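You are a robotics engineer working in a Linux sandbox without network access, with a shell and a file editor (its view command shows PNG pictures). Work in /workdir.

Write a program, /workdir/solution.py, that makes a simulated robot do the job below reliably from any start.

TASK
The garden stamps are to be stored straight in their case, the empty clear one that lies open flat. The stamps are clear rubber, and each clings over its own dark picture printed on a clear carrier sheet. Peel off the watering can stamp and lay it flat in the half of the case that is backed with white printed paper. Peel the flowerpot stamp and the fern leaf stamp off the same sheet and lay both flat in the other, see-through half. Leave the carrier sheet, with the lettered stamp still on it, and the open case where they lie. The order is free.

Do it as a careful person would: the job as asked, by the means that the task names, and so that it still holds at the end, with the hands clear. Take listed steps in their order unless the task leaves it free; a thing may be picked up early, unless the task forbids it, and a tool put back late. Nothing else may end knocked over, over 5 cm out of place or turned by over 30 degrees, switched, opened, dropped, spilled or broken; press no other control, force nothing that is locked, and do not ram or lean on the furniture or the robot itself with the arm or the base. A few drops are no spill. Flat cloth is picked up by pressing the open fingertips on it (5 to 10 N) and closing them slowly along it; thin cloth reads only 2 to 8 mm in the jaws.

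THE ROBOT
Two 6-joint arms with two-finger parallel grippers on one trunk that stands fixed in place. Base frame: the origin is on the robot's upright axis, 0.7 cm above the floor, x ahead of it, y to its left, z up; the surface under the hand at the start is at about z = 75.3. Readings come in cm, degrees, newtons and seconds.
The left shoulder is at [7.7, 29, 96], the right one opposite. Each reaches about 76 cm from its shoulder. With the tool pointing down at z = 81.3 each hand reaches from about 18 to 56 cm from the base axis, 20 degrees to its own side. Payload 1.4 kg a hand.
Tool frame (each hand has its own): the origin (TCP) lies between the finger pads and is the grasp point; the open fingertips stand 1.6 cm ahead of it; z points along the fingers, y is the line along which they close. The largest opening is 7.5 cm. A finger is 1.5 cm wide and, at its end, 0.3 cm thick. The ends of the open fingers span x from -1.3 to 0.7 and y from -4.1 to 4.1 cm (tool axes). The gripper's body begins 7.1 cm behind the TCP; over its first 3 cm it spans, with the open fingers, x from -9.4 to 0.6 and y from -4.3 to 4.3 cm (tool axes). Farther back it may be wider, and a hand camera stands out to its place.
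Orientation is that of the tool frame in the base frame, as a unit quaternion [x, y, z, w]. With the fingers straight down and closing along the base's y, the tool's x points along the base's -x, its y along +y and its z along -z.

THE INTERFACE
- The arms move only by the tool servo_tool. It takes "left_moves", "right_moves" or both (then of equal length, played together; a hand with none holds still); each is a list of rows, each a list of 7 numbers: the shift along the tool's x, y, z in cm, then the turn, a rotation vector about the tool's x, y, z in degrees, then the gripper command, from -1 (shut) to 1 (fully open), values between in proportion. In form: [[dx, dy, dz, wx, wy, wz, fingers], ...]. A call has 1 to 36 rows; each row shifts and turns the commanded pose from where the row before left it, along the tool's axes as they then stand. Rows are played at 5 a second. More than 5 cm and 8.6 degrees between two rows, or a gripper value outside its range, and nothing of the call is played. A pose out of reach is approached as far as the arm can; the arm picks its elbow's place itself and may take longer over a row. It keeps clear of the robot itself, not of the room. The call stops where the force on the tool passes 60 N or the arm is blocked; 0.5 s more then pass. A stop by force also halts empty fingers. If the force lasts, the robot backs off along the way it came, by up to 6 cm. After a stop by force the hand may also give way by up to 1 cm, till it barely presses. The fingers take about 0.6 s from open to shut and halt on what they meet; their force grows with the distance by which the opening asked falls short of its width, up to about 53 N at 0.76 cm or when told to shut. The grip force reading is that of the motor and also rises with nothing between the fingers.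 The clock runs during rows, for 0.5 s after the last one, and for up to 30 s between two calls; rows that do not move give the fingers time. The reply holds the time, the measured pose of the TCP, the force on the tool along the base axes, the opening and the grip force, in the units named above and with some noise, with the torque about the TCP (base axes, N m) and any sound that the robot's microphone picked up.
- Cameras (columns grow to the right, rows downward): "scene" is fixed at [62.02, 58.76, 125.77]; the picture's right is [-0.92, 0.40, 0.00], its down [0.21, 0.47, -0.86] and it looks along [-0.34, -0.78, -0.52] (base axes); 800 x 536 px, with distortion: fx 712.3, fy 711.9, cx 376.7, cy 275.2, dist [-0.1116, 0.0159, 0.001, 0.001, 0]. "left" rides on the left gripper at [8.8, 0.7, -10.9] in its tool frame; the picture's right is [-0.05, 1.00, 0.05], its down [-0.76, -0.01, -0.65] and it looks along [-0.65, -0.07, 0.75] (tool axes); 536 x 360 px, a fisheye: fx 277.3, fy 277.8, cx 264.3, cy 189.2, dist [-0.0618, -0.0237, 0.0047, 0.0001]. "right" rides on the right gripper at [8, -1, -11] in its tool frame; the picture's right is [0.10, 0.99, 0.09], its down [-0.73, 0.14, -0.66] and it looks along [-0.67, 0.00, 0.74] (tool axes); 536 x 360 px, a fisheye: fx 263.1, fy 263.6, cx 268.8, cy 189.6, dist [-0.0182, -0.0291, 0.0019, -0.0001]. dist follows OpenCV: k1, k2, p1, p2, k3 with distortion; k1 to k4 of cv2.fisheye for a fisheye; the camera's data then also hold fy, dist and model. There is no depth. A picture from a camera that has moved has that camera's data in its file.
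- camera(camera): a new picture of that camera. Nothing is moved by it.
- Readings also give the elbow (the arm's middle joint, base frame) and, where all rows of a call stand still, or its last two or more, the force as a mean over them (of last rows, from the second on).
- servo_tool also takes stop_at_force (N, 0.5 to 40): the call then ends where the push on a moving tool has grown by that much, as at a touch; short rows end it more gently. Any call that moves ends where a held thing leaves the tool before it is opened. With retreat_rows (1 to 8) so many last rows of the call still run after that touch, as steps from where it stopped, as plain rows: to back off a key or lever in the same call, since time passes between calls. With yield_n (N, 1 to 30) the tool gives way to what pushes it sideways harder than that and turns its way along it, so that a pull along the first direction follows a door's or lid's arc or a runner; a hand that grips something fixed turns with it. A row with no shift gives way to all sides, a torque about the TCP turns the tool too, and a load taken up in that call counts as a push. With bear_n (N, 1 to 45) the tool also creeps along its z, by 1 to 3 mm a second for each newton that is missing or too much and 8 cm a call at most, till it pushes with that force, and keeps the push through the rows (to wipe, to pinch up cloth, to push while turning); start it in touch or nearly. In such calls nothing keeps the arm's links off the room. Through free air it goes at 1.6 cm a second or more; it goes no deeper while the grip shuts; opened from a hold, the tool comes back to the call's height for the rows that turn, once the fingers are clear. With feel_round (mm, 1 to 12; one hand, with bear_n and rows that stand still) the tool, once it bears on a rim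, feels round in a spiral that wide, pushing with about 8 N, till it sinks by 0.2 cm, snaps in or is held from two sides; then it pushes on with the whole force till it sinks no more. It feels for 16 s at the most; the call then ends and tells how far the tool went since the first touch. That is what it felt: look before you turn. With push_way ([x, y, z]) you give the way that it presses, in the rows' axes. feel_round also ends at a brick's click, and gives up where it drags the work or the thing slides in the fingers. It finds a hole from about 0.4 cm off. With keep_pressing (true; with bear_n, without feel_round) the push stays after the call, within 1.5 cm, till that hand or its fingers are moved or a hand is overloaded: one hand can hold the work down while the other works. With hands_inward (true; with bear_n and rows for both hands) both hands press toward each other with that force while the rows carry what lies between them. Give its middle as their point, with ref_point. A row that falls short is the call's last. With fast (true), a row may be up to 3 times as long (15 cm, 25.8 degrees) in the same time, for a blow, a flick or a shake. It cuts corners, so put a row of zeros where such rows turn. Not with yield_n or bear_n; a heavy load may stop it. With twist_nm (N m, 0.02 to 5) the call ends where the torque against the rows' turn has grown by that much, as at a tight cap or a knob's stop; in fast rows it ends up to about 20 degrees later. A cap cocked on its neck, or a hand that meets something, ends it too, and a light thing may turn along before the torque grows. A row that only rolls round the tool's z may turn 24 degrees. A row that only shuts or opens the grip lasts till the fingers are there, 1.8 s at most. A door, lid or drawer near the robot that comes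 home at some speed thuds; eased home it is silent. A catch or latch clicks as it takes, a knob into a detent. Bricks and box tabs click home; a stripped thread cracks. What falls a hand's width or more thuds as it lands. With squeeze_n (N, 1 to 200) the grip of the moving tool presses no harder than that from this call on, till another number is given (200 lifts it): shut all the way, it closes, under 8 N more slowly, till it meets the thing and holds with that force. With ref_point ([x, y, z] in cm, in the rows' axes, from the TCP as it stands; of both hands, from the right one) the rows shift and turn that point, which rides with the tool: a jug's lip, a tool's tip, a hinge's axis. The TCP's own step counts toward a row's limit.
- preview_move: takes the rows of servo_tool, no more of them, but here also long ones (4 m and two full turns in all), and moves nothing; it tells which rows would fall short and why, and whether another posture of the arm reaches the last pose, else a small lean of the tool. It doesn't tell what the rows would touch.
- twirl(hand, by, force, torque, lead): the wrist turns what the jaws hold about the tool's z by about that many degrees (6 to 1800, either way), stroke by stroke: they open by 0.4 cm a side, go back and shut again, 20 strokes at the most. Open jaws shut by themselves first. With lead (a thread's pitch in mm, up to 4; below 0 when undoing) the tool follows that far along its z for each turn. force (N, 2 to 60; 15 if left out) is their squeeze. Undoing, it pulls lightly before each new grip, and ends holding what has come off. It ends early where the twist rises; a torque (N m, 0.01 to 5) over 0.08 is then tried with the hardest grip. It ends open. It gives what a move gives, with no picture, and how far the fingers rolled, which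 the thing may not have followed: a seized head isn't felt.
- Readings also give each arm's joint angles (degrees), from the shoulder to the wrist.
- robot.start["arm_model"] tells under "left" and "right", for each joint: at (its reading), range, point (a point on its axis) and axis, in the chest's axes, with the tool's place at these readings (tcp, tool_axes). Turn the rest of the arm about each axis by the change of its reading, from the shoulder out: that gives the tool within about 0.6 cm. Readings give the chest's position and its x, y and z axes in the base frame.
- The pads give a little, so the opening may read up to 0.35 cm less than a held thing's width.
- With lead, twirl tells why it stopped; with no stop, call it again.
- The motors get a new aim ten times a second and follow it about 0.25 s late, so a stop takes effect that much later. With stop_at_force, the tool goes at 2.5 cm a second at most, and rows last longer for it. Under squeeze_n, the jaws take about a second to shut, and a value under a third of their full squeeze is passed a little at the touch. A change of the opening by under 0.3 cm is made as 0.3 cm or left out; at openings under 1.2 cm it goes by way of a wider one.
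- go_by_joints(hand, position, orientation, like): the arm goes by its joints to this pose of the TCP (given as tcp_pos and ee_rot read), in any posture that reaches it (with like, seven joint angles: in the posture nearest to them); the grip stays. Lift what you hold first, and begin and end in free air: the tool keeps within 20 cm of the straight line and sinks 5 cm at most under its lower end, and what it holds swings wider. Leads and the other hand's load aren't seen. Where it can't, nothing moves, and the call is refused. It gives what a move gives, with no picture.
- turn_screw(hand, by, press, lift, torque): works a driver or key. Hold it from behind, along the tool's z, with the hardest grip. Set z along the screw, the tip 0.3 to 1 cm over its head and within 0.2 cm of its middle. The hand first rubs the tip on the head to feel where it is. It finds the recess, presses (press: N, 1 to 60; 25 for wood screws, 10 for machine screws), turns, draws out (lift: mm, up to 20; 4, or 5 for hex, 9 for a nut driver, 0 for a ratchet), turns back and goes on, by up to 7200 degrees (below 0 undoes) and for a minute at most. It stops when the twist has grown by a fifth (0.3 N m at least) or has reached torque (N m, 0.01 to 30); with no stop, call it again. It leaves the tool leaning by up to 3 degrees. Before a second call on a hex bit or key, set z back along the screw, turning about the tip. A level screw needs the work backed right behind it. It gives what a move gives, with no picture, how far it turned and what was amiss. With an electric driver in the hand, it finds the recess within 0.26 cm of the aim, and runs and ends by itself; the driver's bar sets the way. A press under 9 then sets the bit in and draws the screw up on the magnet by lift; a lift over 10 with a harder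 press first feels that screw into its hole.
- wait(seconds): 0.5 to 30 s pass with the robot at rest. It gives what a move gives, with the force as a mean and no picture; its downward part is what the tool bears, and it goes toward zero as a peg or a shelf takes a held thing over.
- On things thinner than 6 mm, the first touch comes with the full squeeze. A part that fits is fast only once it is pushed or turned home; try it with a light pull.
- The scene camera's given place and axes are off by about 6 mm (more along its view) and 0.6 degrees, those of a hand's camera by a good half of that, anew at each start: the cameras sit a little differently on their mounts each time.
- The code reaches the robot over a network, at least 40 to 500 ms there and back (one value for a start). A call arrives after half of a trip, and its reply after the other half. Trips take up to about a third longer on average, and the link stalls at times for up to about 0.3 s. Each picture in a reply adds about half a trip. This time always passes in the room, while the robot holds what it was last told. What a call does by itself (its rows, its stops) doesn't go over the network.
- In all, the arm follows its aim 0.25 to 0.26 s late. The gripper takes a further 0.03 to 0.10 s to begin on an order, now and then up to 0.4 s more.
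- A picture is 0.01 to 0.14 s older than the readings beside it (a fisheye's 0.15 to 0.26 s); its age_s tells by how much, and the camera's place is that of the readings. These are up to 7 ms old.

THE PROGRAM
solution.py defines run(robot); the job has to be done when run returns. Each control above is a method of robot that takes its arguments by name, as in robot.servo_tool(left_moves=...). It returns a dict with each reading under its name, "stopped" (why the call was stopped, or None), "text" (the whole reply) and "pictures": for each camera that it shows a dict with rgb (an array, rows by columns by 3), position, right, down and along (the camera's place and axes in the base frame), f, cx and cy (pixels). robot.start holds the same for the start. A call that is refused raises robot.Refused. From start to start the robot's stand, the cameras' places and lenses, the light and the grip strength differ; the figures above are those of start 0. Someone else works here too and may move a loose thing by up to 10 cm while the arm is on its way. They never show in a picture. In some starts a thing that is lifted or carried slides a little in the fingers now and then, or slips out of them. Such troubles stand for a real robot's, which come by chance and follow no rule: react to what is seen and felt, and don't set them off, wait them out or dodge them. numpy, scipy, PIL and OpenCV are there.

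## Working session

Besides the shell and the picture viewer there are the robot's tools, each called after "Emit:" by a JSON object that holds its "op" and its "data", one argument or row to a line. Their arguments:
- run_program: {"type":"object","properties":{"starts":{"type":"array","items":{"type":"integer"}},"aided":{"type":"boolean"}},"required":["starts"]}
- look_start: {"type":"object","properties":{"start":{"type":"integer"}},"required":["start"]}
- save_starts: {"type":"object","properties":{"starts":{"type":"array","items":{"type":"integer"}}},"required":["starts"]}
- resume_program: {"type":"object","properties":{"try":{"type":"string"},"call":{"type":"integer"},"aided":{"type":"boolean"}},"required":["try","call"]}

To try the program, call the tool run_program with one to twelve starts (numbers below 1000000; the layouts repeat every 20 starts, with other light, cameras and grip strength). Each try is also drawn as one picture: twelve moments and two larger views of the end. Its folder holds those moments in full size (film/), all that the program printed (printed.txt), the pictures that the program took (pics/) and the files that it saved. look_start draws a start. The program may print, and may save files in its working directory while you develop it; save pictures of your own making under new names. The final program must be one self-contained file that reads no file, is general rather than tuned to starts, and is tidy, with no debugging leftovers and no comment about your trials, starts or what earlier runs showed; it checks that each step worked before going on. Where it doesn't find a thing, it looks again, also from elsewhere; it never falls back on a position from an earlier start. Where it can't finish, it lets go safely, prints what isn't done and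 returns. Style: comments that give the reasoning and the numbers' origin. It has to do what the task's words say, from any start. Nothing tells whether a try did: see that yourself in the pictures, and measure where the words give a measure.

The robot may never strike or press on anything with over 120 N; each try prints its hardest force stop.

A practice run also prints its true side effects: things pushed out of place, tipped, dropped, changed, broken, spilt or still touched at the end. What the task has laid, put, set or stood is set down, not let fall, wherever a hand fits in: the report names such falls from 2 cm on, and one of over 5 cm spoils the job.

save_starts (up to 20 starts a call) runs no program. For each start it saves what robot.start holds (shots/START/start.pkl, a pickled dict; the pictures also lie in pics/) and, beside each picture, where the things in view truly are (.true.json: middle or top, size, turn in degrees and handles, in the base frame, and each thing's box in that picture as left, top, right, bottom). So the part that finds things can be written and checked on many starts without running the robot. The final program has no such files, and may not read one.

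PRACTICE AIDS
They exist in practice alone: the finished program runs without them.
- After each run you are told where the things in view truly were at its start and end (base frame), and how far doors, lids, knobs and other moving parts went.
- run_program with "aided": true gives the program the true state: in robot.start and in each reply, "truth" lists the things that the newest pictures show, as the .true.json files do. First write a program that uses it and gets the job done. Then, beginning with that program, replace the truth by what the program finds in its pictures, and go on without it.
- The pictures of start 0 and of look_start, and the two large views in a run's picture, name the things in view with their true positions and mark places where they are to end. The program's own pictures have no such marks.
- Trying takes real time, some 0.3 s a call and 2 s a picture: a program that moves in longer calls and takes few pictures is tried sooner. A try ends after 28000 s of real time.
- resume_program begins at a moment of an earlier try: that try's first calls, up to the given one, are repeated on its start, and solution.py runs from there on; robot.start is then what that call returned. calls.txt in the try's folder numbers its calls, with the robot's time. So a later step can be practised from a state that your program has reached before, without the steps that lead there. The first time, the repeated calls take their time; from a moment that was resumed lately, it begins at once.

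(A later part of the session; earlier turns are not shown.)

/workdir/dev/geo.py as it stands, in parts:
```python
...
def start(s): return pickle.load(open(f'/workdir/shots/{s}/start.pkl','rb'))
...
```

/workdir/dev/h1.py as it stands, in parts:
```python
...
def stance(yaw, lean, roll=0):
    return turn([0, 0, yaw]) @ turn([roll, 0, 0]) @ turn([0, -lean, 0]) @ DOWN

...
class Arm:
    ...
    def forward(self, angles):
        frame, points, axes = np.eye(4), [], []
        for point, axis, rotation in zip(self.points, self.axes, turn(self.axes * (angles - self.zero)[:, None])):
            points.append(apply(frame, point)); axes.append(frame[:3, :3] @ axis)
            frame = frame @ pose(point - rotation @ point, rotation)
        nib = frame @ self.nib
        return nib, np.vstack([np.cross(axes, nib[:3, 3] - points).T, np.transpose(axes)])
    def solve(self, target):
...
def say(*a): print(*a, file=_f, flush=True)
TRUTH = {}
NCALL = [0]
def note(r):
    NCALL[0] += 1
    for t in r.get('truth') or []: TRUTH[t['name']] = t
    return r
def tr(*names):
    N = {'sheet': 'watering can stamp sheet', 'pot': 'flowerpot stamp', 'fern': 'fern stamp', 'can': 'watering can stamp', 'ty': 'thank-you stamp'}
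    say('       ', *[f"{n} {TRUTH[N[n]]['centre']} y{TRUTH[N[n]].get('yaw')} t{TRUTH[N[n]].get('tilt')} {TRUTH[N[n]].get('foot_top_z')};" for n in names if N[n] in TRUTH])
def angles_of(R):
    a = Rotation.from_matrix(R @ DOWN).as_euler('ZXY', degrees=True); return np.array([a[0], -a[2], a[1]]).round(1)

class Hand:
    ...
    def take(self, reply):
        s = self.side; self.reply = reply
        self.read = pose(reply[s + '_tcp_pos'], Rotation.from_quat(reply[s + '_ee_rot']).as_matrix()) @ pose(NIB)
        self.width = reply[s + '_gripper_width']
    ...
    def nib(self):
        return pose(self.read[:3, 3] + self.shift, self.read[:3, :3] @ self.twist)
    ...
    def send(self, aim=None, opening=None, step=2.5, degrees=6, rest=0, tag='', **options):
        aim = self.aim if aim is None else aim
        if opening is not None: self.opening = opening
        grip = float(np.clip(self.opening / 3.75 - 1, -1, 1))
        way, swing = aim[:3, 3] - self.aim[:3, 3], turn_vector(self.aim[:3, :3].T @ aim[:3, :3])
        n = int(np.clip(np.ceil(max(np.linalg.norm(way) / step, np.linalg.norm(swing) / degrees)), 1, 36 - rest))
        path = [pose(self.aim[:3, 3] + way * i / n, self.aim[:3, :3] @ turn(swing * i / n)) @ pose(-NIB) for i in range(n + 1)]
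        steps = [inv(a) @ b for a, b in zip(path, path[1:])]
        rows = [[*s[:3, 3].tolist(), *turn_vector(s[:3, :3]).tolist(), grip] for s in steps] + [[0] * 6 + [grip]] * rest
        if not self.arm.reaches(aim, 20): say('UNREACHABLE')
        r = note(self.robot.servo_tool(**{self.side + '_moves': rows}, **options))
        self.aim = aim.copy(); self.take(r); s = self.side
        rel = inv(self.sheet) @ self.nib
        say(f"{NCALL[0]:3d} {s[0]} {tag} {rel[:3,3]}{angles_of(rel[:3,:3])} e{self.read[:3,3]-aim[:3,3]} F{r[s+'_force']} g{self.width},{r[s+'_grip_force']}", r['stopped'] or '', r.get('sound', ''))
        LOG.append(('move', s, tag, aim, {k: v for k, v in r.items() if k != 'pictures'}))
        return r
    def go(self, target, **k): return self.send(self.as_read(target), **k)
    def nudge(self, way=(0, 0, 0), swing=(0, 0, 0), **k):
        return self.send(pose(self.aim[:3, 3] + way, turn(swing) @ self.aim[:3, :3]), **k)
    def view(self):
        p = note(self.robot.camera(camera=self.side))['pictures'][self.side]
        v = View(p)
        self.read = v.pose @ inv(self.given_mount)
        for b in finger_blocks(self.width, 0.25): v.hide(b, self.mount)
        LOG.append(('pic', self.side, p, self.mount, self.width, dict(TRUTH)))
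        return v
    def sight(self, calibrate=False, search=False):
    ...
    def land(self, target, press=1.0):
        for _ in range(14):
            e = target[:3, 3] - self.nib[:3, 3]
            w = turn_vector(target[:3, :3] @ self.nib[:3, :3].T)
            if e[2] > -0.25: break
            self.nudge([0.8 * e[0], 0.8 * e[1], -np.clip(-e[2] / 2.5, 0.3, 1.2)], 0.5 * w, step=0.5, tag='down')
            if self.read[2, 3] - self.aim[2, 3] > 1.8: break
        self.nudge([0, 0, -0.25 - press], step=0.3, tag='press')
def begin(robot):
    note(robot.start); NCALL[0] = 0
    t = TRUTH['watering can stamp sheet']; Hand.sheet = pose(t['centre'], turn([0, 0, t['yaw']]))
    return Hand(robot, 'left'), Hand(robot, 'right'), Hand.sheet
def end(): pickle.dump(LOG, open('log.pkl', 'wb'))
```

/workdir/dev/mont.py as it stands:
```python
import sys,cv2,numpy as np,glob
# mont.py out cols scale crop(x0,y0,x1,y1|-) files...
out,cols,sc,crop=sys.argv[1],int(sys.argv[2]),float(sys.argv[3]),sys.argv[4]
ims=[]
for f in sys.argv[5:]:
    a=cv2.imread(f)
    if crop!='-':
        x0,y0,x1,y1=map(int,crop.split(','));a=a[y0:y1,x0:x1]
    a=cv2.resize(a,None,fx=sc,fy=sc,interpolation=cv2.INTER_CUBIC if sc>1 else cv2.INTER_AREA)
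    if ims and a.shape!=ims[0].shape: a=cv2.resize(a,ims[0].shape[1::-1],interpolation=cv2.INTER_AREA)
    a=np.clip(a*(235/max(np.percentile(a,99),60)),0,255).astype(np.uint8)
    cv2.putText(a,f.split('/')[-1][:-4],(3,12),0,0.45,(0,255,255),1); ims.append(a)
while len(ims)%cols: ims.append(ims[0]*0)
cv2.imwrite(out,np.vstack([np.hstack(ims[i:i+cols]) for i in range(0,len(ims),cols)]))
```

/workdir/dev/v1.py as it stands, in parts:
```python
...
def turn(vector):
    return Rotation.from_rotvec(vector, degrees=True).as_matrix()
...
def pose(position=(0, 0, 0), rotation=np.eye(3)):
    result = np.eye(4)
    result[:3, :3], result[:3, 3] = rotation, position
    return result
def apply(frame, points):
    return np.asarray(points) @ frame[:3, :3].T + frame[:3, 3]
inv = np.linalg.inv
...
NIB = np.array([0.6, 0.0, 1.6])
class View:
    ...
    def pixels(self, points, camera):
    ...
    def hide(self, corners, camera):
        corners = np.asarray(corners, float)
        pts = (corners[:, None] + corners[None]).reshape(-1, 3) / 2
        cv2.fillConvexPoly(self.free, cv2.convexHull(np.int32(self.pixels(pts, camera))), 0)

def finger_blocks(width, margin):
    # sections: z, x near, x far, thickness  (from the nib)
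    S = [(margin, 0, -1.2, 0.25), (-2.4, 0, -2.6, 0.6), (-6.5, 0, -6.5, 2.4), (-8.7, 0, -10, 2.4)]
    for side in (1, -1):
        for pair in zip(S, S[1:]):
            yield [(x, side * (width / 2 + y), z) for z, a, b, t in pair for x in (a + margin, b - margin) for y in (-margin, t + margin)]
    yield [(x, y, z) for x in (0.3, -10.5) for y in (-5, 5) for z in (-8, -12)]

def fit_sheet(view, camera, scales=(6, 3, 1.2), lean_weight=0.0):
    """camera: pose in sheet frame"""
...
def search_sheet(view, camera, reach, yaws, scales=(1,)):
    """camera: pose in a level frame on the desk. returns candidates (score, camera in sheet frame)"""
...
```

```bash
cd /workdir; D=$(ls -d runs/* | tail -1); cat $D/say.txt; python3 dev/mont.py dev/m.png 3 1.5 120,60,420,260 $(ls $D/pics/*_right.png | sed -n '4,5p;8p;10,12p')
```

```text
  1 l  [-11.85  27.18  16.78][-0.9  0.6  0.5] e[0.18 0.07 0.48] F[0.5, -0.4, 0.8] g7.5,0.1  
  2 r  [ 3.2  -1.11  6.37][ 0.1 14.3  0.6] e[ 0.21 -0.11  0.37] F[0.6, 0.1, 1.0] g7.5,0.0  
calib [ 0.15  0.27 -0.01] 0.074
  3 r SEE 0.96 [ 2.81 -3.24  5.68][ 1.6 10.2 -2.6] change [-0.38 -2.12 -0.7 ] [-3.3   3.95  1.41]
  4 r  [-2.74 -5.92  2.46][ 0.3  4.6 -0.8] e[-0.14 -0.12 -0.54] F[4.4, 4.0, -1.2] g4.4,0.1  
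  5 r SEE 0.95 [-2.26 -5.48  2.7 ][ 0.6  5.1 -0.9] change [0.5  0.48 0.24] [-0.06 -0.62  0.31]
  6 r down [-2.53 -5.6   1.63][ 0.4  5.  -0.1] e[-0.17 -0.02 -0.53] F[5.5, 3.2, -1.1] g4.4,0.0  
  7 r down [-2.66 -5.77  1.06][ 0.3  5.1 -0.1] e[-0.25 -0.03 -0.45] F[8.1, 5.5, -3.2] g4.4,0.0  
  8 r down [-2.54 -5.74  0.92][0.3 5.3 0.1] e[-0.17  0.02 -0.17] F[1.1, 1.3, -0.8] g4.4,0.0  
  9 r down [-2.44 -5.76  0.88][0.1 5.3 0.3] e[-0.02  0.06  0.16] F[-0.7, -0.2, 0.8] g4.4,0.1  
 10 r down [-2.47 -5.74  0.64][-0.   5.5  0.3] e[0.07 0.11 0.27] F[-3.1, -2.4, 0.0] g4.4,0.0  
 11 r down [-2.5  -5.76  0.48][-0.   5.6  0.3] e[0.14 0.14 0.41] F[0.9, 1.6, 0.8] g4.4,0.1  
 12 r down [-2.64 -5.88  0.24][-0.   5.1  0.2] e[0.09 0.05 0.47] F[-2.1, -0.3, 1.5] g4.4,0.0  
 13 r press [-2.66 -5.85 -0.23][-0.1  4.9  0.2] e[0.06 0.07 1.25] F[-5.0, -3.6, 4.6] g4.4,0.0  
 14 r SEE 0.91 [-2.59 -5.87 -0.02][-0.2  4.7  0.1] change [ 0.08 -0.02  0.18] [-0.08  0.21 -0.12]
 15 r close [-2.54 -5.76 -0.05][-0.4  4.6  0.4] e[0.1  0.19 1.25] F[2.5, 1.0, 4.8] g3.02,10.8  
 16 r SEE 0.89 [-2.56 -5.84 -0.04][-0.4  4.5  0.5] change [-0.01 -0.02 -0.05] [ 0.14  0.14 -0.06]
        sheet [44.5, 1.1, 75.7] y1.0 t0 [75.7, 75.7]; pot [42.4, -4.8, 75.9] y1.0 t0 [75.7, 76.0];
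 17 r up [-2.56 -5.77  0.01][-0.3  4.5  0.5] e[0.09 0.21 0.66] F[3.2, 2.0, 1.2] g3.02,10.7  
        sheet [44.5, 1.1, 75.7] y1.0 t0 [75.7, 75.7]; pot [42.4, -4.8, 75.9] y1.0 t0 [75.7, 76.0];
 19 r up [-2.56 -5.84  0.05][-0.4  4.4  0.5] e[0.09 0.14 0.  ] F[2.7, 2.3, 0.4] g3.02,10.4  
        sheet [44.5, 1.1, 75.7] y1.0 t0 [75.7, 75.7]; pot [42.4, -4.8, 75.9] y1.0 t0 [75.7, 76.0];
 21 r up [-2.63 -5.86  0.12][-0.4  4.3  0.4] e[ 0.03  0.12 -0.62] F[0.2, 0.5, -3.5] g3.02,11.0  
        sheet [44.5, 1.1, 75.7] y1.0 t0 [75.7, 75.7]; pot [42.4, -4.8, 75.9] y1.0 t0 [75.7, 76.0];
 23 r up [-2.76 -5.94  0.29][-0.3  4.1  0.1] e[-0.1   0.04 -1.15] F[-2.1, -1.5, -4.4] g3.02,10.4  
        sheet [44.4, 1.0, 75.8] y1.0 t0 [75.8, 75.9]; pot [42.3, -4.8, 76.0] y1.0 t0 [75.9, 76.2];
 25 r up [-2.85 -6.01  0.71][-0.4  3.8 -0.1] e[-0.2  -0.04 -1.44] F[1.8, 0.7, -4.8] g3.02,11.0  
        sheet [44.3, 0.9, 76.2] y1.0 t1 [76.1, 76.3]; pot [42.2, -4.9, 76.4] y1.0 t1 [76.2, 76.5];
 27 r up [-2.85 -6.03  1.41][-0.2  3.7 -0.3] e[-0.19 -0.05 -1.44] F[3.5, 1.3, -4.8] g3.02,10.9  
        sheet [44.3, 0.9, 76.8] y1.0 t2 [76.7, 77.0]; pot [42.2, -4.9, 77.1] y1.0 t2 [76.9, 77.3];
 29 r up [-3.03 -6.19  2.08][-0.4  3.4 -0.5] e[-0.37 -0.22 -1.47] F[-2.9, -2.3, -2.6] g3.02,11.0  
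        sheet [44.2, 0.9, 75.7] y1.0 t0 [75.7, 75.7]; pot [41.7, -5.2, 78.3] y1.0 t4 [77.8, 78.8];
```

View /workdir/dev/m.png

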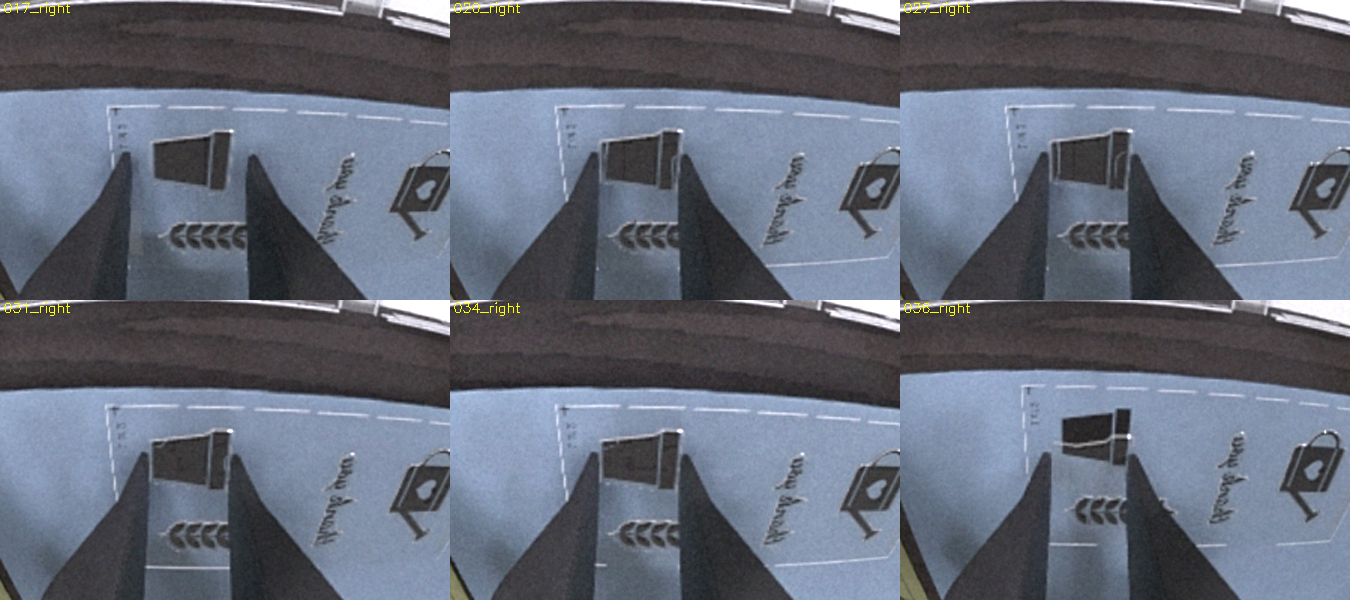

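```bash
cd /workdir; D=$(ls -d runs/* | tail -1); ls $D/film; python3 -c "
import cv2,numpy as np,pickle,glob
a=cv2.imread('$D/film.png');print(a.shape)
cv2.imwrite('dev/m.png',a[a.shape[0]*55//100:])
L=pickle.load(open('$D/log.pkl','rb'))
print(L[-1][-1]['flowerpot stamp']);print([ (l[-1]['desk mat']['foot_top_z']) for l in L if l[0]=='pic'])
print(L[-2][-1]['text'][-300:])
"; python3 dev/mont.py dev/m2.png 2 5 190,110,310,200 $(ls $D/pics/*_right.png | sed -n '11,12p')
```

```text
00_0s.png
01_6s.png
02_6s.png
03_11s.png
04_17s.png
05_22s.png
06_22s.png
07_28s.png
08_34s.png
09_36s.png
10_36s.png
11_37s.png
(1000, 1280, 3)
{'name': 'flowerpot stamp', 'centre': [41.7, -5.2, 78.3], 'size': [3.1, 3.0, 0.3], 'yaw': 1.0, 'tilt': 4, 'foot_top_z': [77.8, 78.8]}
[[75.5, 75.7], [75.5, 75.7], [75.5, 75.7], [75.5, 75.7], [75.5, 75.7], [75.5, 75.7], [75.5, 75.7], [75.5, 75.8], [75.5, 76.2], [75.5, 77.0], [75.5, 75.7]]
r_width: 3.02
right_grip_force: 11.0
right_joint angles: [34.0, 48.1, 0.0, 77.8, 47.0, 92.1, 35.3]
right_elbow: [23.88, -17.92, 113.61]
right joints allow a turn about the tool's z of: [80.0, -160.0]
chest position: [-0.0, -0.01, 95.99]
chest axes: [[1.0, 0.0, 0.0], [0.0, 1.0, 0.0], [0.0, 0.0, 1.0]]
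```

View /workdir/dev/m.png

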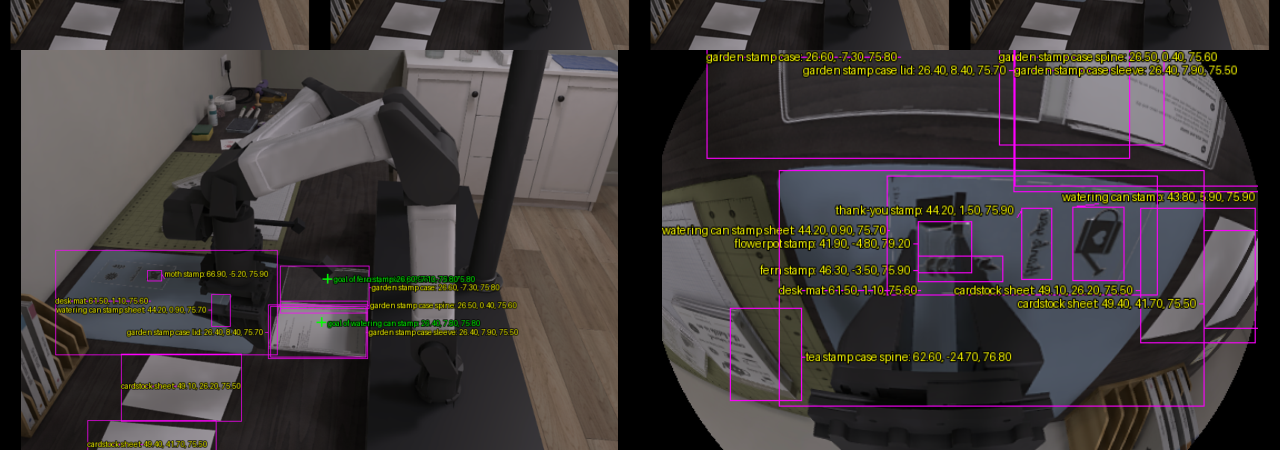

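View /workdir/dev/m2.png

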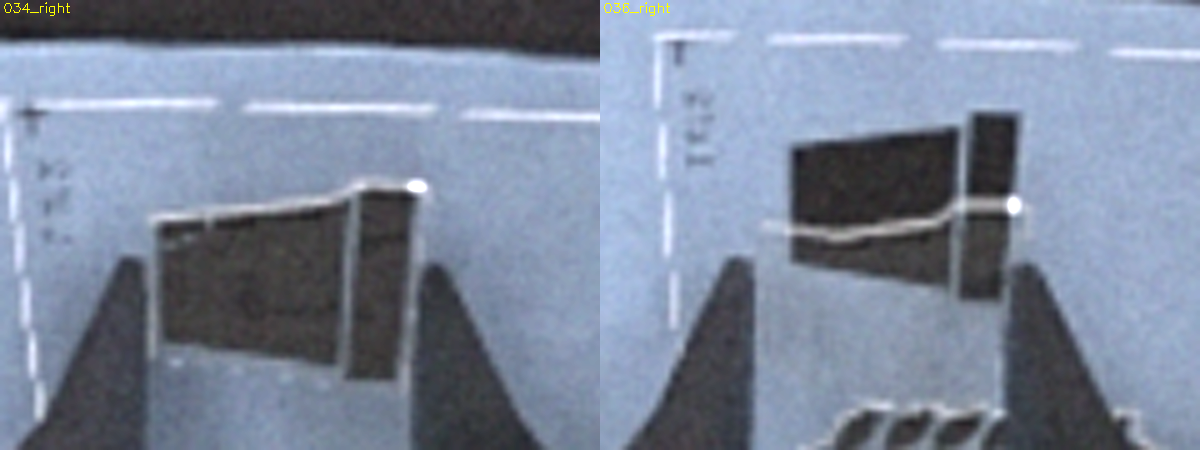

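```bash
cd /workdir
cat dev/v1.py dev/h1.py > solution.py; cat >> solution.py <<'E'
def pick(H,S,name,x,y,yaw,lean,w,dest):
    T=S@pose([x,y,0],stance(yaw,lean))
    H.go(pose([0,0,3])@T,opening=w+1.4,rest=2); H.sight()
    H.land(T); H.sight()
    H.send(opening=w-.35,rest=4,tag='close'); H.view(); tr('sheet',name)
    H.send(rest=10,tag='wait'); H.view(); tr(name)
    H.nudge([0,0,1.5],step=.3,tag='up')
    for i in range(4):
        H.nudge([0,0,.8],step=.3,tag='up'); H.view(); tr('sheet',name)
    D=S@pose(dest,stance(yaw,lean))
    H.go(pose([0,0,3])@D,tag='carry'); H.view(); tr(name)
    H.land(D,.5); H.view(); tr(name)
    H.send(opening=w+1,rest=4,tag='open'); H.view(); tr(name)
    H.go(pose([0,0,4])@D,step=1,tag='leave'); H.view(); tr(name)
def run(robot):
    L,R,S=begin(robot)
    R.go(pose([32,-28,92],stance(0,0)))
    L.go(S@pose([3,1,6],stance(0,14)),rest=2); L.sight(calibrate=True)
    L.go(pose([36,25,88],stance(0,10)))
    R.go(S@pose([3,-1,6],stance(0,14)),rest=2); R.sight(calibrate=True)
    R.go(S@pose([-3,-16,8],stance(0,10)))
    T=S@pose([-3.2,2.3,0],stance(0,15,-25))
    L.go(pose([0,0,3.5])@T,opening=0,rest=2,squeeze_n=10); L.sight(); L.land(T,1.5); L.sight()
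    pick(R,S,'pot',-2.5,-5.8,0,10,3.0,[-20,-8,0])
    pick(R,S,'fern',1.75,-4.4,0,10,5.6,[-14,-8,0])
    L.go(pose([0,0,4])@T,step=1); L.go(S@pose([-3,16,8],stance(0,10)),opening=5,squeeze_n=200)
    T=S@pose([-2.3,-3,0],stance(0,15,25))
    R.go(pose([0,0,3.5])@T,opening=0,rest=2,squeeze_n=10); R.sight(); R.land(T,1.5); R.sight()
    pick(L,S,'can',-1.0,5.0,0,10,3.3,[-18,6.5,0])
    R.go(pose([0,0,4])@T,step=1); R.go(S@pose([-3,-20,12],stance(0,10))); L.go(S@pose([-14,0,12],stance(0,0))); L.view();L.go(S@pose([-3,20,12],stance(0,10)))
    note(robot.camera(camera='scene'));tr('sheet','pot','fern','can')
    end()
E
```

```text
(no output)
```

Emit:
{"op": "run_program", "data": {
  "starts": [8],
  "aided": true
}}

```text
start 8: the program ran to its end; ended at 169 s after 127 calls; force stops 0; side effects: none; picture: runs/006_start8/film.png
truly, at the start (base frame, cm): watering can stamp middle [44.1, 6.1, 75.8], turned 1.0 degrees; garden stamp case cover tray top [26.4, 7.8, 75.8], turned -89.0 degrees; flowerpot stamp middle [42.4, -4.7, 75.8], turned 1.0 degrees; garden stamp case base tray top [26.6, -7.1, 75.8], turned -89.0 degrees; fern stamp middle [46.6, -3.3, 75.8], turned 1.0 degrees; garden stamp case lid middle [26.4, 8.4, 75.7], turned to 90.0 degrees (shut 0.0, open 90.0); garden stamp case sleeve middle [26.4, 7.9, 75.5], turned to -0.0 degrees (shut 0.0, open 5.0); garden stamp case middle [26.6, -7.3, 75.8], turned -89.0 degrees; garden stamp case spine middle [26.5, 0.4, 75.6], turned to 90.0 degrees (shut 0.0, open 90.0); thank-you stamp middle [44.5, 1.7, 75.8], turned 1.0 degrees; watering can stamp sheet middle [44.5, 1.1, 75.7], turned 1.0 degrees; tea stamp case spine middle [62.6, -24.7, 76.8], turned to -0.0 degrees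 (shut 0.0, open 90.0); tea stamp case sleeve middle [62.7, -31.4, 77.5], turned to -0.0 degrees (shut 0.0, open 5.0); tea stamp case lid middle [62.7, -31.8, 77.3], turned to -0.0 degrees (shut 0.0, open 90.0); cardstock sheet middle [49.1, 26.2, 75.5], its own corners [[40.3, 32.9, 75.5], [39.8, 20.2, 75.5], [57.9, 19.5, 75.5], [58.4, 32.1, 75.5]], 100% lying open; tea stamp case middle [62.7, -31.5, 76.4], turned -89.0 degrees
truly, at the end (base frame, cm): watering can stamp middle [44.2, 5.7, 75.9], turned 1.0 degrees; garden stamp case cover tray top [26.4, 7.8, 75.8], turned -89.0 degrees; flowerpot stamp middle [42.5, -5.2, 75.9], turned 1.0 degrees; garden stamp case base tray top [26.6, -7.1, 75.8], turned -89.0 degrees; fern stamp middle [46.7, -3.6, 75.9], turned 1.0 degrees; cardstock sheet middle [49.1, 26.2, 75.5], its own corners [[40.3, 32.9, 75.5], [39.8, 20.2, 75.5], [57.9, 19.5, 75.5], [58.4, 32.1, 75.5]], 100% lying open; thank-you stamp middle [44.6, 1.3, 75.9], turned 1.0 degrees; garden stamp case lid middle [26.4, 8.4, 75.7], turned to 90.0 degrees (shut 0.0, open 90.0); garden stamp case sleeve middle [26.4, 7.9, 75.5], turned to -0.0 degrees (shut 0.0, open 5.0); watering can stamp sheet middle [44.6, 0.7, 75.7], turned 1.0 degrees; garden stamp case middle [26.6, -7.3, 75.8], turned -89.0 degrees; tea stamp case spine middle [62.6, -24.7, 76.8], turned to -0.0 degrees (shut 0.0, open 90.0); cardstock sheet middle [49.4, 41.7, 75.5], its own corners [[40.1, 47.6, 75.5], [40.7, 34.9, 75.5], [58.8, 35.8, 75.5], [58.2, 48.4, 75.5]], 100% lying open; tea stamp case sleeve middle [62.7, -31.4, 77.5], turned to -0.0 degrees (shut 0.0, open 5.0); tea stamp case lid middle [62.7, -31.8, 77.3], turned to -0.0 degrees (shut 0.0, open 90.0); garden stamp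 case spine middle [26.5, 0.4, 75.6], turned to 90.0 degrees (shut 0.0, open 90.0)
truly, parts that move: garden stamp case lid turns from 0 (shut) to 90 (open) degrees: 90 at the start, 90 to 90 on the way, 90 at the end; garden stamp case sleeve turns from 0 (shut) to 5 (open) degrees: -0 at the start, -0 to -0 on the way, -0 at the end; garden stamp case spine turns from 0 (shut) to 90 (open) degrees: 90 at the start, 90 to 90 on the way, 90 at the end; tea stamp case spine turns from 0 (shut) to 90 (open) degrees: -0 at the start, -0 to -0 on the way, -0 at the end; tea stamp case sleeve turns from 0 (shut) to 5 (open) degrees: -0 at the start, -0 to -0 on the way, -0 at the end; tea stamp case lid turns from 0 (shut) to 90 (open) degrees: -0 at the start, -0 to -0 on the way, -0 at the end; butterfly stamp case spine turns from 0 (shut) to 90 (open) degrees: 0 at the start, 0 to 0 on the way, 0 at the end; snowflake stamp case spine turns from 0 (shut) to 90 (open) degrees: 0 at the start, 0 to 0 on the way, 0 at the end
```

```bash
cd /workdir; D=$(ls -d runs/* | tail -1); grep -v ' down ' $D/say.txt | tail -n +12 | sed 's/change.*//; s/  */ /g'
```

```text
 15 l press [-3.26 2.26 0.04][ 0. 14.7 -25.5] e[ 0.18 -0. 2.01] F[-3.2, 4.6, 10.3] g0.0,0.4 
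 16 l SEE 0.73 [-3.14 2.29 0.14][ 0.2 14.6 -25.7] 
 17 r [-2.67 -5.78 3.42][ 0.2 10.2 0.7] e[-0.17 0.02 0.42] F[-4.0, -3.2, 0.2] g4.4,0.1 
 18 r SEE 0.85 [-2.15 -5.48 3.5 ][ 0.4 10.7 0.9] 
 24 r press [-2.34 -5.71 -0.12][-0.1 10.4 0.1] e[0.34 0.11 1.54] F[-0.3, -1.1, 4.7] g4.4,0.0 
 25 r SEE 0.77 [-2.31 -5.72 0.03][-0.2 9.9 -0.4] 
 26 r close [-2.26 -5.84 0.03][-0.2 10.2 -0.5] e[0.39 0.01 1.53] F[0.0, -1.0, 4.2] g3.01,27.7 
 sheet [44.5, 1.0, 75.7] y1.0 t0 [75.7, 75.7]; pot [42.4, -4.8, 75.9] y1.0 t0 [75.7, 76.0];
 28 r wait [-2.26 -5.85 0.04][-0.2 10. -0.5] e[ 0.39 -0. 1.53] F[-0.6, -0.8, 4.1] g3.01,28.4 
 pot [42.4, -4.8, 75.9] y1.0 t0 [75.7, 76.0];
 30 r up [-2.25 -5.95 0.17][-0.2 10. -0.5] e[ 0.41 -0.1 0.16] F[-3.1, -2.0, -1.1] g3.01,28.1 
 31 r up [-2.31 -5.88 0.24][-0.1 10. -0.5] e[ 0.34 -0.03 -0.57] F[1.7, -0.2, -4.0] g3.01,27.9 
 sheet [44.5, 1.0, 75.7] y1.0 t0 [75.7, 75.7]; pot [42.4, -4.9, 75.9] y1.0 t0 [75.7, 76.0];
 33 r up [-2.32 -6.19 0.4 ][-0.2 10. -1.3] e[ 0.33 -0.35 -1.2 ] F[-3.2, -1.8, -2.1] g3.01,28.0 
 sheet [44.6, 0.7, 75.7] y1.0 t0 [75.7, 75.7]; pot [42.5, -5.2, 75.9] y1.0 t0 [75.7, 76.0];
 35 r up [-2.77 -6.32 0.71][-0.1 8.7 -1.6] e[-0.11 -0.49 -1.7 ] F[0.1, -0.3, -1.0] g2.48,0.1 stopped in row 1 (right hand): the held thing left the tool; the commanded pose is now the measured one 
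 sheet [44.6, 0.7, 75.7] y1.0 t0 [75.7, 75.7]; pot [42.5, -5.2, 75.9] y1.0 t0 [75.7, 76.0];
 37 r up [-3.17 -6.6 0.81][-0.2 7.9 -2.1] e[-0.51 -0.77 -2.4 ] F[0.4, 0.1, -2.9] g2.48,0.0 
 sheet [44.6, 0.7, 75.7] y1.0 t0 [75.7, 75.7]; pot [42.5, -5.2, 75.9] y1.0 t0 [75.7, 76.0];
 39 r carry [-20.34 -8.59 1.48][-0.1 8.7 -1.1] e[-0.33 -0.6 -1.52] F[3.8, 3.8, -2.1] g2.48,0.1 
 pot [42.5, -5.2, 75.9] y1.0 t0 [75.7, 76.0];
 55 r press [-20.03 -8.15 0.34][ 0. 10. -0.3] e[-0.29 -1.62 2.84] F[0.3, -1.5, 1.9] g2.48,0.0 
 pot [42.5, -5.2, 75.9] y1.0 t0 [75.7, 76.0];
 57 r open [-20.02 -8.15 0.33][ 0. 10.2 -0.3] e[-0.29 -1.62 2.84] F[0.7, -0.8, 1.8] g3.98,0.1 
 pot [42.5, -5.2, 75.9] y1.0 t0 [75.7, 76.0];
 59 r leave [-20.66 -9.6 6.24][ 0.1 8.9 -2.6] e[-0.64 -1.61 2.24] F[-3.4, -3.1, -1.5] g3.98,0.1 
 pot [42.5, -5.2, 75.9] y1.0 t0 [75.7, 76.0];
 61 r [ 1.46 -5.66 5.62][-0.1 10.5 -2.1] e[-0.26 -1.27 2.62] F[-6.2, -4.5, -0.5] g6.99,0.1 
 62 r SEE 0.86 [ 1.15 -5.04 5.57][-0. 10.3 -2. ] 
 64 r press [ 1.74 -4.51 3.56][ 0.2 10.2 -0.8] e[-0.17 -1.26 3.06] F[-4.4, -2.7, 1.3] g6.99,0.0 
 65 r SEE 0.85 [ 1.69 -4.57 3.51][ 0.1 9.9 -1.1] 
 66 r close [ 1.61 -4.63 3.2 ][ 0.1 9.8 -1.1] e[-0.3 -1.36 2.7 ] F[0.7, -1.0, 0.9] g5.28,0.1 
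 sheet [44.6, 0.7, 75.7] y1.0 t0 [75.7, 75.7]; fern [46.7, -3.6, 75.9] y1.0 t0 [75.7, 76.0];
 68 r wait [ 1.61 -4.63 3.2 ][ 0.1 9.8 -1.1] e[-0.3 -1.36 2.7 ] F[-0.9, -0.1, 1.5] g5.28,0.1 
 fern [46.7, -3.6, 75.9] y1.0 t0 [75.7, 76.0];
 70 r up [ 1.27 -4.91 3.7 ][ 0.1 8.9 -1.7] e[-0.64 -1.65 1.7 ] F[-2.5, -1.3, -1.3] g5.28,0.1 
 71 r up [ 1.09 -4.96 4.01][ 0.2 8.5 -2. ] e[-0.82 -1.71 1.21] F[-0.9, -1.1, -1.1] g5.28,0.1 
 sheet [44.6, 0.7, 75.7] y1.0 t0 [75.7, 75.7]; fern [46.7, -3.6, 75.9] y1.0 t0 [75.7, 76.0];
 73 r up [ 1.25 -4.85 4.91][ 0.2 8.7 -2. ] e[-0.65 -1.59 1.31] F[0.6, 0.8, -2.3] g5.28,0.0 
 sheet [44.6, 0.7, 75.7] y1.0 t0 [75.7, 75.7]; fern [46.7, -3.6, 75.9] y1.0 t0 [75.7, 76.0];
 75 r up [ 1.25 -4.82 5.65][ 0.2 8.7 -2. ] e[-0.65 -1.56 1.25] F[-0.5, 0.1, -2.9] g5.28,0.1 
 sheet [44.6, 0.7, 75.7] y1.0 t0 [75.7, 75.7]; fern [46.7, -3.6, 75.9] y1.0 t0 [75.7, 76.0];
 77 r up [ 1.21 -4.85 6.49][ 0.2 8.5 -2. ] e[-0.7 -1.59 1.29] F[-0.1, 0.2, -2.2] g5.28,0.0 
 sheet [44.6, 0.7, 75.7] y1.0 t0 [75.7, 75.7]; fern [46.7, -3.6, 75.9] y1.0 t0 [75.7, 76.0];
 79 r carry [-14.69 -9.45 5.34][ 0.1 8.9 -2.3] e[-0.67 -1.46 2.34] F[4.5, 3.6, -0.6] g5.28,0.1 
 fern [46.7, -3.6, 75.9] y1.0 t0 [75.7, 76.0];
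 82 r press [-13.79 -8.27 3.92][ 0.2 10.5 -0.9] e[-0.35 -1.48 2.87] F[-0.3, -1.2, 1.8] g5.28,0.0 
 fern [46.7, -3.6, 75.9] y1.0 t0 [75.7, 76.0];
 84 r open [-13.83 -8.23 3.84][ 0.4 10.4 -0.8] e[-0.39 -1.44 2.79] F[-0.3, -0.8, 0.5] g6.58,0.0 
 fern [46.7, -3.6, 75.9] y1.0 t0 [75.7, 76.0];
 86 r leave [-14.8 -9.48 6.11][ 0. 9. -2.2] e[-0.77 -1.5 2.11] F[0.5, 0.7, -1.8] g6.58,0.1 
 fern [46.7, -3.6, 75.9] y1.0 t0 [75.7, 76.0];
 88 l [-3.28 2.29 5.29][ -0.2 14.3 -26.5] e[-0.08 -0.01 1.29] F[3.2, -1.9, -3.3] g0.0,0.0 
 89 l [-3.06 15.94 9.18][-0.5 9.6 -1.7] e[-0.06 -0.06 1.18] F[-0.2, 0.3, -0.8] g5.0,0.1 
 90 r [-2.81 -4.47 6.1 ][-0. 14.8 22.7] e[-0.49 -1.48 2.6 ] F[-6.8, -2.5, 0.4] g2.7,0.2 
 91 r SEE 0.91 [-2.72 -4.24 5.41][-1.5 14.5 22.8] 
 93 r press [-1.92 -3.3 2.7 ][-0.9 15.2 24.1] e[-0.05 -1.42 2.9 ] F[0.2, 0.9, 2.0] g0.0,0.2 
 94 r SEE 0.90 [-1.79 -3.42 2.71][-1.1 15.2 24.1] 
 95 l [-0.8 4.72 5.38][-0.7 10.9 -2.1] e[ 0.21 -0.28 2.38] F[-4.4, 3.7, 0.4] g4.7,0.1 
 96 l SEE 0.93 [-0.96 4.96 5.35][-1. 10.9 -2.2] 
 98 l press [-0.78 4.81 3.23][-0.3 10.3 -1.3] e[ 0.41 -0.44 2.68] F[-1.0, 0.4, 1.3] g4.7,0.0 
 99 l SEE 0.93 [-0.73 4.85 3.23][-0.2 10.3 -1.2] 
100 l close [-0.86 4.92 2.93][-0.2 10.3 -1.3] e[ 0.29 -0.36 2.36] F[0.4, -1.2, 1.0] g3.0,0.0 
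 sheet [44.6, 0.7, 75.7] y1.0 t0 [75.7, 75.7]; can [44.2, 5.7, 75.9] y1.0 t0 [75.7, 76.0];
102 l wait [-0.86 4.92 2.93][-0.2 10.3 -1.3] e[ 0.29 -0.36 2.36] F[0.1, -1.0, 1.0] g3.0,0.0 
 can [44.2, 5.7, 75.9] y1.0 t0 [75.7, 76.0];
104 l up [-1.34 5.2 3.12][-0.3 9.3 -0.6] e[-0.19 -0.09 1.05] F[1.0, 0.9, -2.0] g3.0,0.1 
105 l up [-1.35 5.24 3.92][-0.3 9.2 -0.6] e[-0.2 -0.05 1.05] F[1.7, -0.5, -1.9] g3.0,0.0 
 sheet [44.6, 0.7, 75.7] y1.0 t0 [75.7, 75.7]; can [44.2, 5.7, 75.9] y1.0 t0 [75.7, 76.0];
107 l up [-1.33 5.26 4.74][-0.3 9.2 -0.5] e[-0.18 -0.03 1.07] F[0.5, 0.3, -2.5] g3.0,0.0 
 sheet [44.6, 0.7, 75.7] y1.0 t0 [75.7, 75.7]; can [44.2, 5.7, 75.9] y1.0 t0 [75.7, 76.0];
109 l up [-1.24 5.16 5.61][-0.3 9.3 -0.6] e[-0.09 -0.13 1.14] F[2.0, -1.2, -1.1] g3.0,0.2 
 sheet [44.6, 0.7, 75.7] y1.0 t0 [75.7, 75.7]; can [44.2, 5.7, 75.9] y1.0 t0 [75.7, 76.0];
111 l up [-1.27 5.24 6.2 ][-0.3 9.2 -0.6] e[-0.12 -0.05 0.93] F[0.8, 0.6, -2.5] g3.0,0.0 
 sheet [44.6, 0.7, 75.7] y1.0 t0 [75.7, 75.7]; can [44.2, 5.7, 75.9] y1.0 t0 [75.7, 76.0];
113 l carry [-17.68 6.35 4.55][-0.8 9.9 -1.3] e[ 0.33 -0.15 1.55] F[2.6, -3.0, -0.7] g3.0,0.0 
 can [44.2, 5.7, 75.9] y1.0 t0 [75.7, 76.0];
116 l press [-17.8 6.27 3.19][-0. 10.7 -1.4] e[ 0.44 -0.36 2.14] F[-0.2, 0.2, 1.3] g3.0,0.1 
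 can [44.2, 5.7, 75.9] y1.0 t0 [75.7, 76.0];
118 l open [-17.77 6.25 3.18][-0. 10.7 -1.5] e[ 0.47 -0.38 2.13] F[0.6, -0.2, 1.5] g4.3,0.0 
 can [44.2, 5.7, 75.9] y1.0 t0 [75.7, 76.0];
120 l leave [-17.98 6.74 5.33][-0.4 10.2 -1.1] e[0.02 0.24 1.33] F[-2.9, 1.0, -1.9] g4.3,0.0 
 can [44.2, 5.7, 75.9] y1.0 t0 [75.7, 76.0];
122 r [-3.22 -4.36 5.61][-0.7 13.4 22.6] e[-0.89 -1.37 1.61] F[3.5, 1.9, -3.1] g0.0,0.0 
123 r [ -3.6 -20.97 14.44][ 0. 8.8 -2.2] e[-0.58 -0.98 2.44] F[2.4, 1.9, -2.0] g0.0,0.1 
124 l [-14. 0.41 14.22][-0.4 1.2 -1.8] e[-0. 0.41 2.22] F[-6.9, 5.8, -1.8] g4.3,0.0 
126 l [-2.76 20.05 13.3 ][-0. 9.9 -1.2] e[0.24 0.05 1.3 ] F[-1.1, -0.4, -1.2] g4.3,0.1 
 sheet [44.6, 0.7, 75.7] y1.0 t0 [75.7, 75.7]; pot [42.5, -5.2, 75.9] y1.0 t0 [75.7, 76.0]; fern [46.7, -3.6, 75.9] y1.0 t0 [75.7, 76.0]; can [44.2, 5.7, 75.9] y1.0 t0 [75.7, 76.0];
```

```bash
cd /workdir
cat > dev/t3.py <<'E'
from v1 import *
import pickle,sys
np.set_printoptions(precision=2,suppress=True,linewidth=200)
L=pickle.load(open(sys.argv[1]+'/log.pkl','rb')); a,b=int(sys.argv[2]),int(sys.argv[3]); SH='watering can stamp sheet'; ims=[]
for i,l in enumerate(L,1):
    if l[0]=='move': last=l[-1]
    if l[0]=='pic' and a<=i<=b:
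        _,h,p,M,w,T=l; v=View(p)
        for k in finger_blocks(w,.25): v.hide(k,M)
        S=pose(T[SH]['centre'],turn([0,0,T[SH]['yaw']])); c=search_sheet(v,inv(S)@v.pose,4,(-4,0,4),(.9,1,1.1))[0][1]
        c,m,C=fit_sheet(v,c); n=c@inv(M); e=Rotation.from_matrix(n[:3,:3]@np.diag([-1.,1,-1])).as_euler('ZXY',degrees=True)
        o='left' if h=='right' else 'right'
        print(i,'%.2f'%m,n[:3,3],e.round(1),w,'other',last[o+'_tcp_pos'],last[o+'_force'])
        u,vv=np.int32(v.pixels([0,0,0],M)); im=cv2.resize(p['rgb'][vv-40:vv+40,u-70:u+70,::-1],None,fx=3,fy=3,interpolation=cv2.INTER_CUBIC); im=np.clip(im*(220/np.percentile(im,97)),0,255).astype(np.uint8); cv2.putText(im,str(i),(3,14),0,.5,(0,255,255)); ims.append(im)
while len(ims)%3: ims.append(ims[0]*0)
cv2.imwrite('/workdir/dev/m.png',np.vstack([np.hstack(ims[i:i+3]) for i in range(0,len(ims),3)]))
E
python3 dev/t3.py runs/006_start8 25 36
```

```text
25 0.77 [-2.31 -5.72  0.02] [ -0.1  -0.3 -10. ] 4.4 other [41.48, 3.63, 77.42] [-1.4, 3.8, 8.7]
27 0.68 [-2.28 -5.85  0.03] [ -0.2  -0.6 -10. ] 3.01 other [41.46, 3.61, 77.41] [-2.4, 3.3, 9.7]
29 0.68 [-2.28 -5.85  0.01] [ -0.2  -0.4 -10.1] 3.01 other [41.47, 3.6, 77.42] [-2.3, 3.3, 9.1]
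32 0.70 [-2.27 -5.85  0.01] [ -0.2  -0.5 -10.2] 3.01 other [41.47, 3.58, 77.42] [-3.1, 3.3, 9.0]
34 0.75 [-2.37 -5.57  0.51] [-0.3 -0.8 -9.9] 3.01 other [41.53, 3.39, 77.43] [-2.2, 2.6, 7.8]
36 0.72 [-2.89 -5.92  0.64] [-0.3 -1.6 -8.7] 2.48 other [41.5, 3.33, 77.55] [0.1, 0.6, 1.0]
```

View /workdir/dev/m.png

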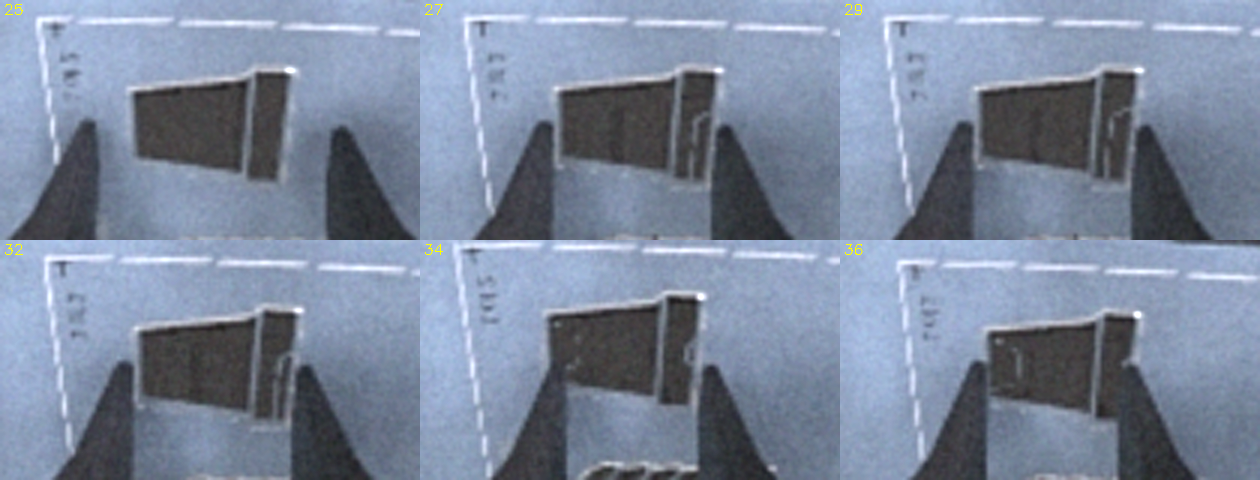

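```bash
cd /workdir; python3 - <<'E'
import pickle
L=pickle.load(open('runs/005_start8/log.pkl','rb'))
for i,l in enumerate(L,1):
    if l[0]=='move' and i>24: print(i,l[-1]['t'],[(t['centre'],t['foot_top_z']) for t in l[-1]['truth'] if 'flower' in t['name']], len(l[-1]['truth']))
E
cat > dev/t4.py <<'E'
import pickle,numpy as np,os
os.chdir('/tmp'); exec(open('/workdir/dev/v1.py').read()+open('/workdir/dev/h1.py').read())
st=pickle.load(open('/workdir/shots/8/start.pkl','rb')); D=[];T=[]
for f,n in(('005_start8',99),('006_start8',33)):
  for l in pickle.load(open(f'/workdir/runs/{f}/log.pkl','rb'))[:n]:
    if l[0]!='move':continue
    _,s,tag,aim,r=l; A=Arm(st,s); q=np.array(r[s+'_joint angles'])[A.JOINTS]; J=A.forward(q)[1]
    R=A.forward(q)[0][:3,:3]; F=np.array(r[s+'_force']); M=np.array(r[s+'_moment'])+np.cross(-R@NIB/100,F)
    D.append(q-A.solve(aim));T.append(J.T@np.r_[F/100,M])
D=np.array(D);T=np.array(T)
for j in range(6): print(j,'K',np.polyfit(np.radians(D[:,j]),T[:,j],1),'corr %.2f'%np.corrcoef(D[:,j],T[:,j])[0,1],'range',np.percentile(D[:,j],[10,90]))
E
python3 dev/t4.py
```

```text
25 31.6 [([42.2, -4.9, 76.4], [76.2, 76.5])] 16
27 33.5 [([42.2, -4.9, 77.1], [76.9, 77.3])] 16
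29 35.5 [([42.0, -5.1, 77.9], [77.6, 78.1])] 16
0 K [33.19 -0.03] corr 0.35 range [-0.22  0.15]
1 K [48.61  0.07] corr 0.77 range [-1.41  1.13]
2 K [50.36 -0.12] corr 0.38 range [-0.46  0.69]
3 K [ 3.85 -0.01] corr 0.08 range [-1.51  1.46]
4 K [ 0.6 -0. ] corr 0.03 range [-0.39  0.3 ]
5 K [ 6.34 -0.01] corr 0.21 range [-0.42  0.04]
```

```bash
cd /workdir; python3 - <<'E'
s=open('dev/h1.py').read()
s=s.replace("""        self.aim = aim.copy(); self.take(r); s = self.side
""","""        self.aim = aim.copy(); s = self.side
        for h in Hand.both:
            h.take(r)
            if 'commanded pose is now' in (r['stopped'] or ''): h.aim = h.read.copy()
""").replace("    return Hand(robot, 'left'), Hand(robot, 'right'), Hand.sheet","    Hand.both = Hand(robot, 'left'), Hand(robot, 'right')\n    return *Hand.both, Hand.sheet")
s+='''
NM = {'sheet': 'watering can stamp sheet', 'pot': 'flowerpot stamp', 'fern': 'fern stamp', 'can': 'watering can stamp'}
_g = open('brief.txt', 'w')
def brief(*a): print(*a, file=_g, flush=True)
def st(H, name, tag=''):
    rel = inv(H.sheet) @ H.nib; t = TRUTH[NM[name]]; sh = TRUTH[NM['sheet']]; r = H.reply; s = H.side; z0 = H.sheet[2, 3]
    c = turn([0, 0, -sh['yaw']]) @ (np.array(t['centre']) - sh['centre']); a = angles_of(rel[:3, :3])
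    brief(f"{NCALL[0]} {tag} z{rel[2,3]:.2f} a{a[0]:.0f},{a[1]:.0f},{a[2]:.0f} e{H.read[2,3]-H.aim[2,3]:.1f} F{r[s+'_force'][2]:.0f} w{H.width},{r[s+'_grip_force']:.0f} st({c[0]:.1f},{c[1]:.1f}) y{t['yaw']-sh['yaw']:.0f} t{t['tilt']} {t['foot_top_z'][0]-z0:.1f}-{t['foot_top_z'][1]-z0:.1f} sh{sh['foot_top_z'][1]-z0:.1f}", 'STOP' if r['stopped'] else '')
    return t['foot_top_z'][0] - sh['foot_top_z'][1] > 0.15
def setup(robot):
    L,R,S=begin(robot)
    R.go(pose([32,-28,92],stance(0,0)))
    L.go(S@pose([3,1,6],stance(0,14)),rest=2); L.sight(calibrate=True)
    L.go(pose([36,25,88],stance(0,10)))
    R.go(S@pose([3,-1,6],stance(0,14)),rest=2); R.sight(calibrate=True)
    R.go(S@pose([-3,-16,8],stance(0,10)))
    return L,R,S
def hold(H,T):
    H.go(pose([0,0,3.5])@T,opening=0,rest=2,squeeze_n=10); H.sight(); H.land(T,1.5)
def repress(H): H.nudge([0,0,min(0,H.read[2,3]-H.aim[2,3]-2)],step=.4)
'''
open('dev/h1.py','w').write(s)
E
cat dev/v1.py dev/h1.py > solution.py; cat >> solution.py <<'E'
def trial(H,O,name,x,y,yaw,lean,w,sq,steps,label):
    brief('==',name,label,'lean',lean,'sq',sq)
    T=H.sheet@pose([x,y,0],stance(yaw,lean)); repress(O)
    H.go(pose([0,0,3])@T,opening=min(7.5,w+1.4),rest=2); H.sight()
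    H.land(T,.8)
    H.send(opening=w-.8,rest=6,squeeze_n=sq); st(H,name,'close')
    H.nudge([0,0,1.5],step=.3); st(H,name)
    for up,sw in steps:
        r=H.nudge([0,0,up],sw,step=.15,degrees=1); ok=st(H,name)
        if ok or r['stopped'] or H.nib[2,3]-H.sheet[2,3]>1.5: break
    H.view()
    return ok
def away(H,name,dest,w):
    D=pose(apply(H.sheet,dest),stance(0,angles_of(H.nib[:3,:3])[1]))
    H.nudge([0,0,2],step=.5); st(H,name,'lift'); H.view()
    H.go(pose([0,0,3])@D,tag='carry'); st(H,name,'carry')
    H.land(D,.5); st(H,name,'land'); H.view()
    H.send(opening=w+1,rest=4); st(H,name,'open'); H.view()
    H.go(pose([0,0,4])@D,step=1); st(H,name,'leave'); H.view()
def run(robot):
    L,R,S=setup(robot)
    hold(L,S@pose([-3.2,2.3,0],stance(0,15,-25)))
    UP=[(.5,(0,0,0))]*7
    for a in [(10,8,UP,'straight'),(10,20,[(.3,(0,0,0))]+[(.15,(3,0,0))]*5+UP,'roll'),(0,20,UP,'straight')]:
        if trial(R,L,'pot',-2.6,-5.8,0,a[0],3.0,*a[1:]): away(R,'pot',[-20,-8,0],3.0); break
    for a in [(10,20,UP,'straight'),(10,8,UP,'straight')]:
        if trial(R,L,'fern',1.7,-4.4,0,a[0],5.6,*a[1:]): away(R,'fern',[-14,-8,0],5.6); break
    end()
E
```

```text
(no output)
```

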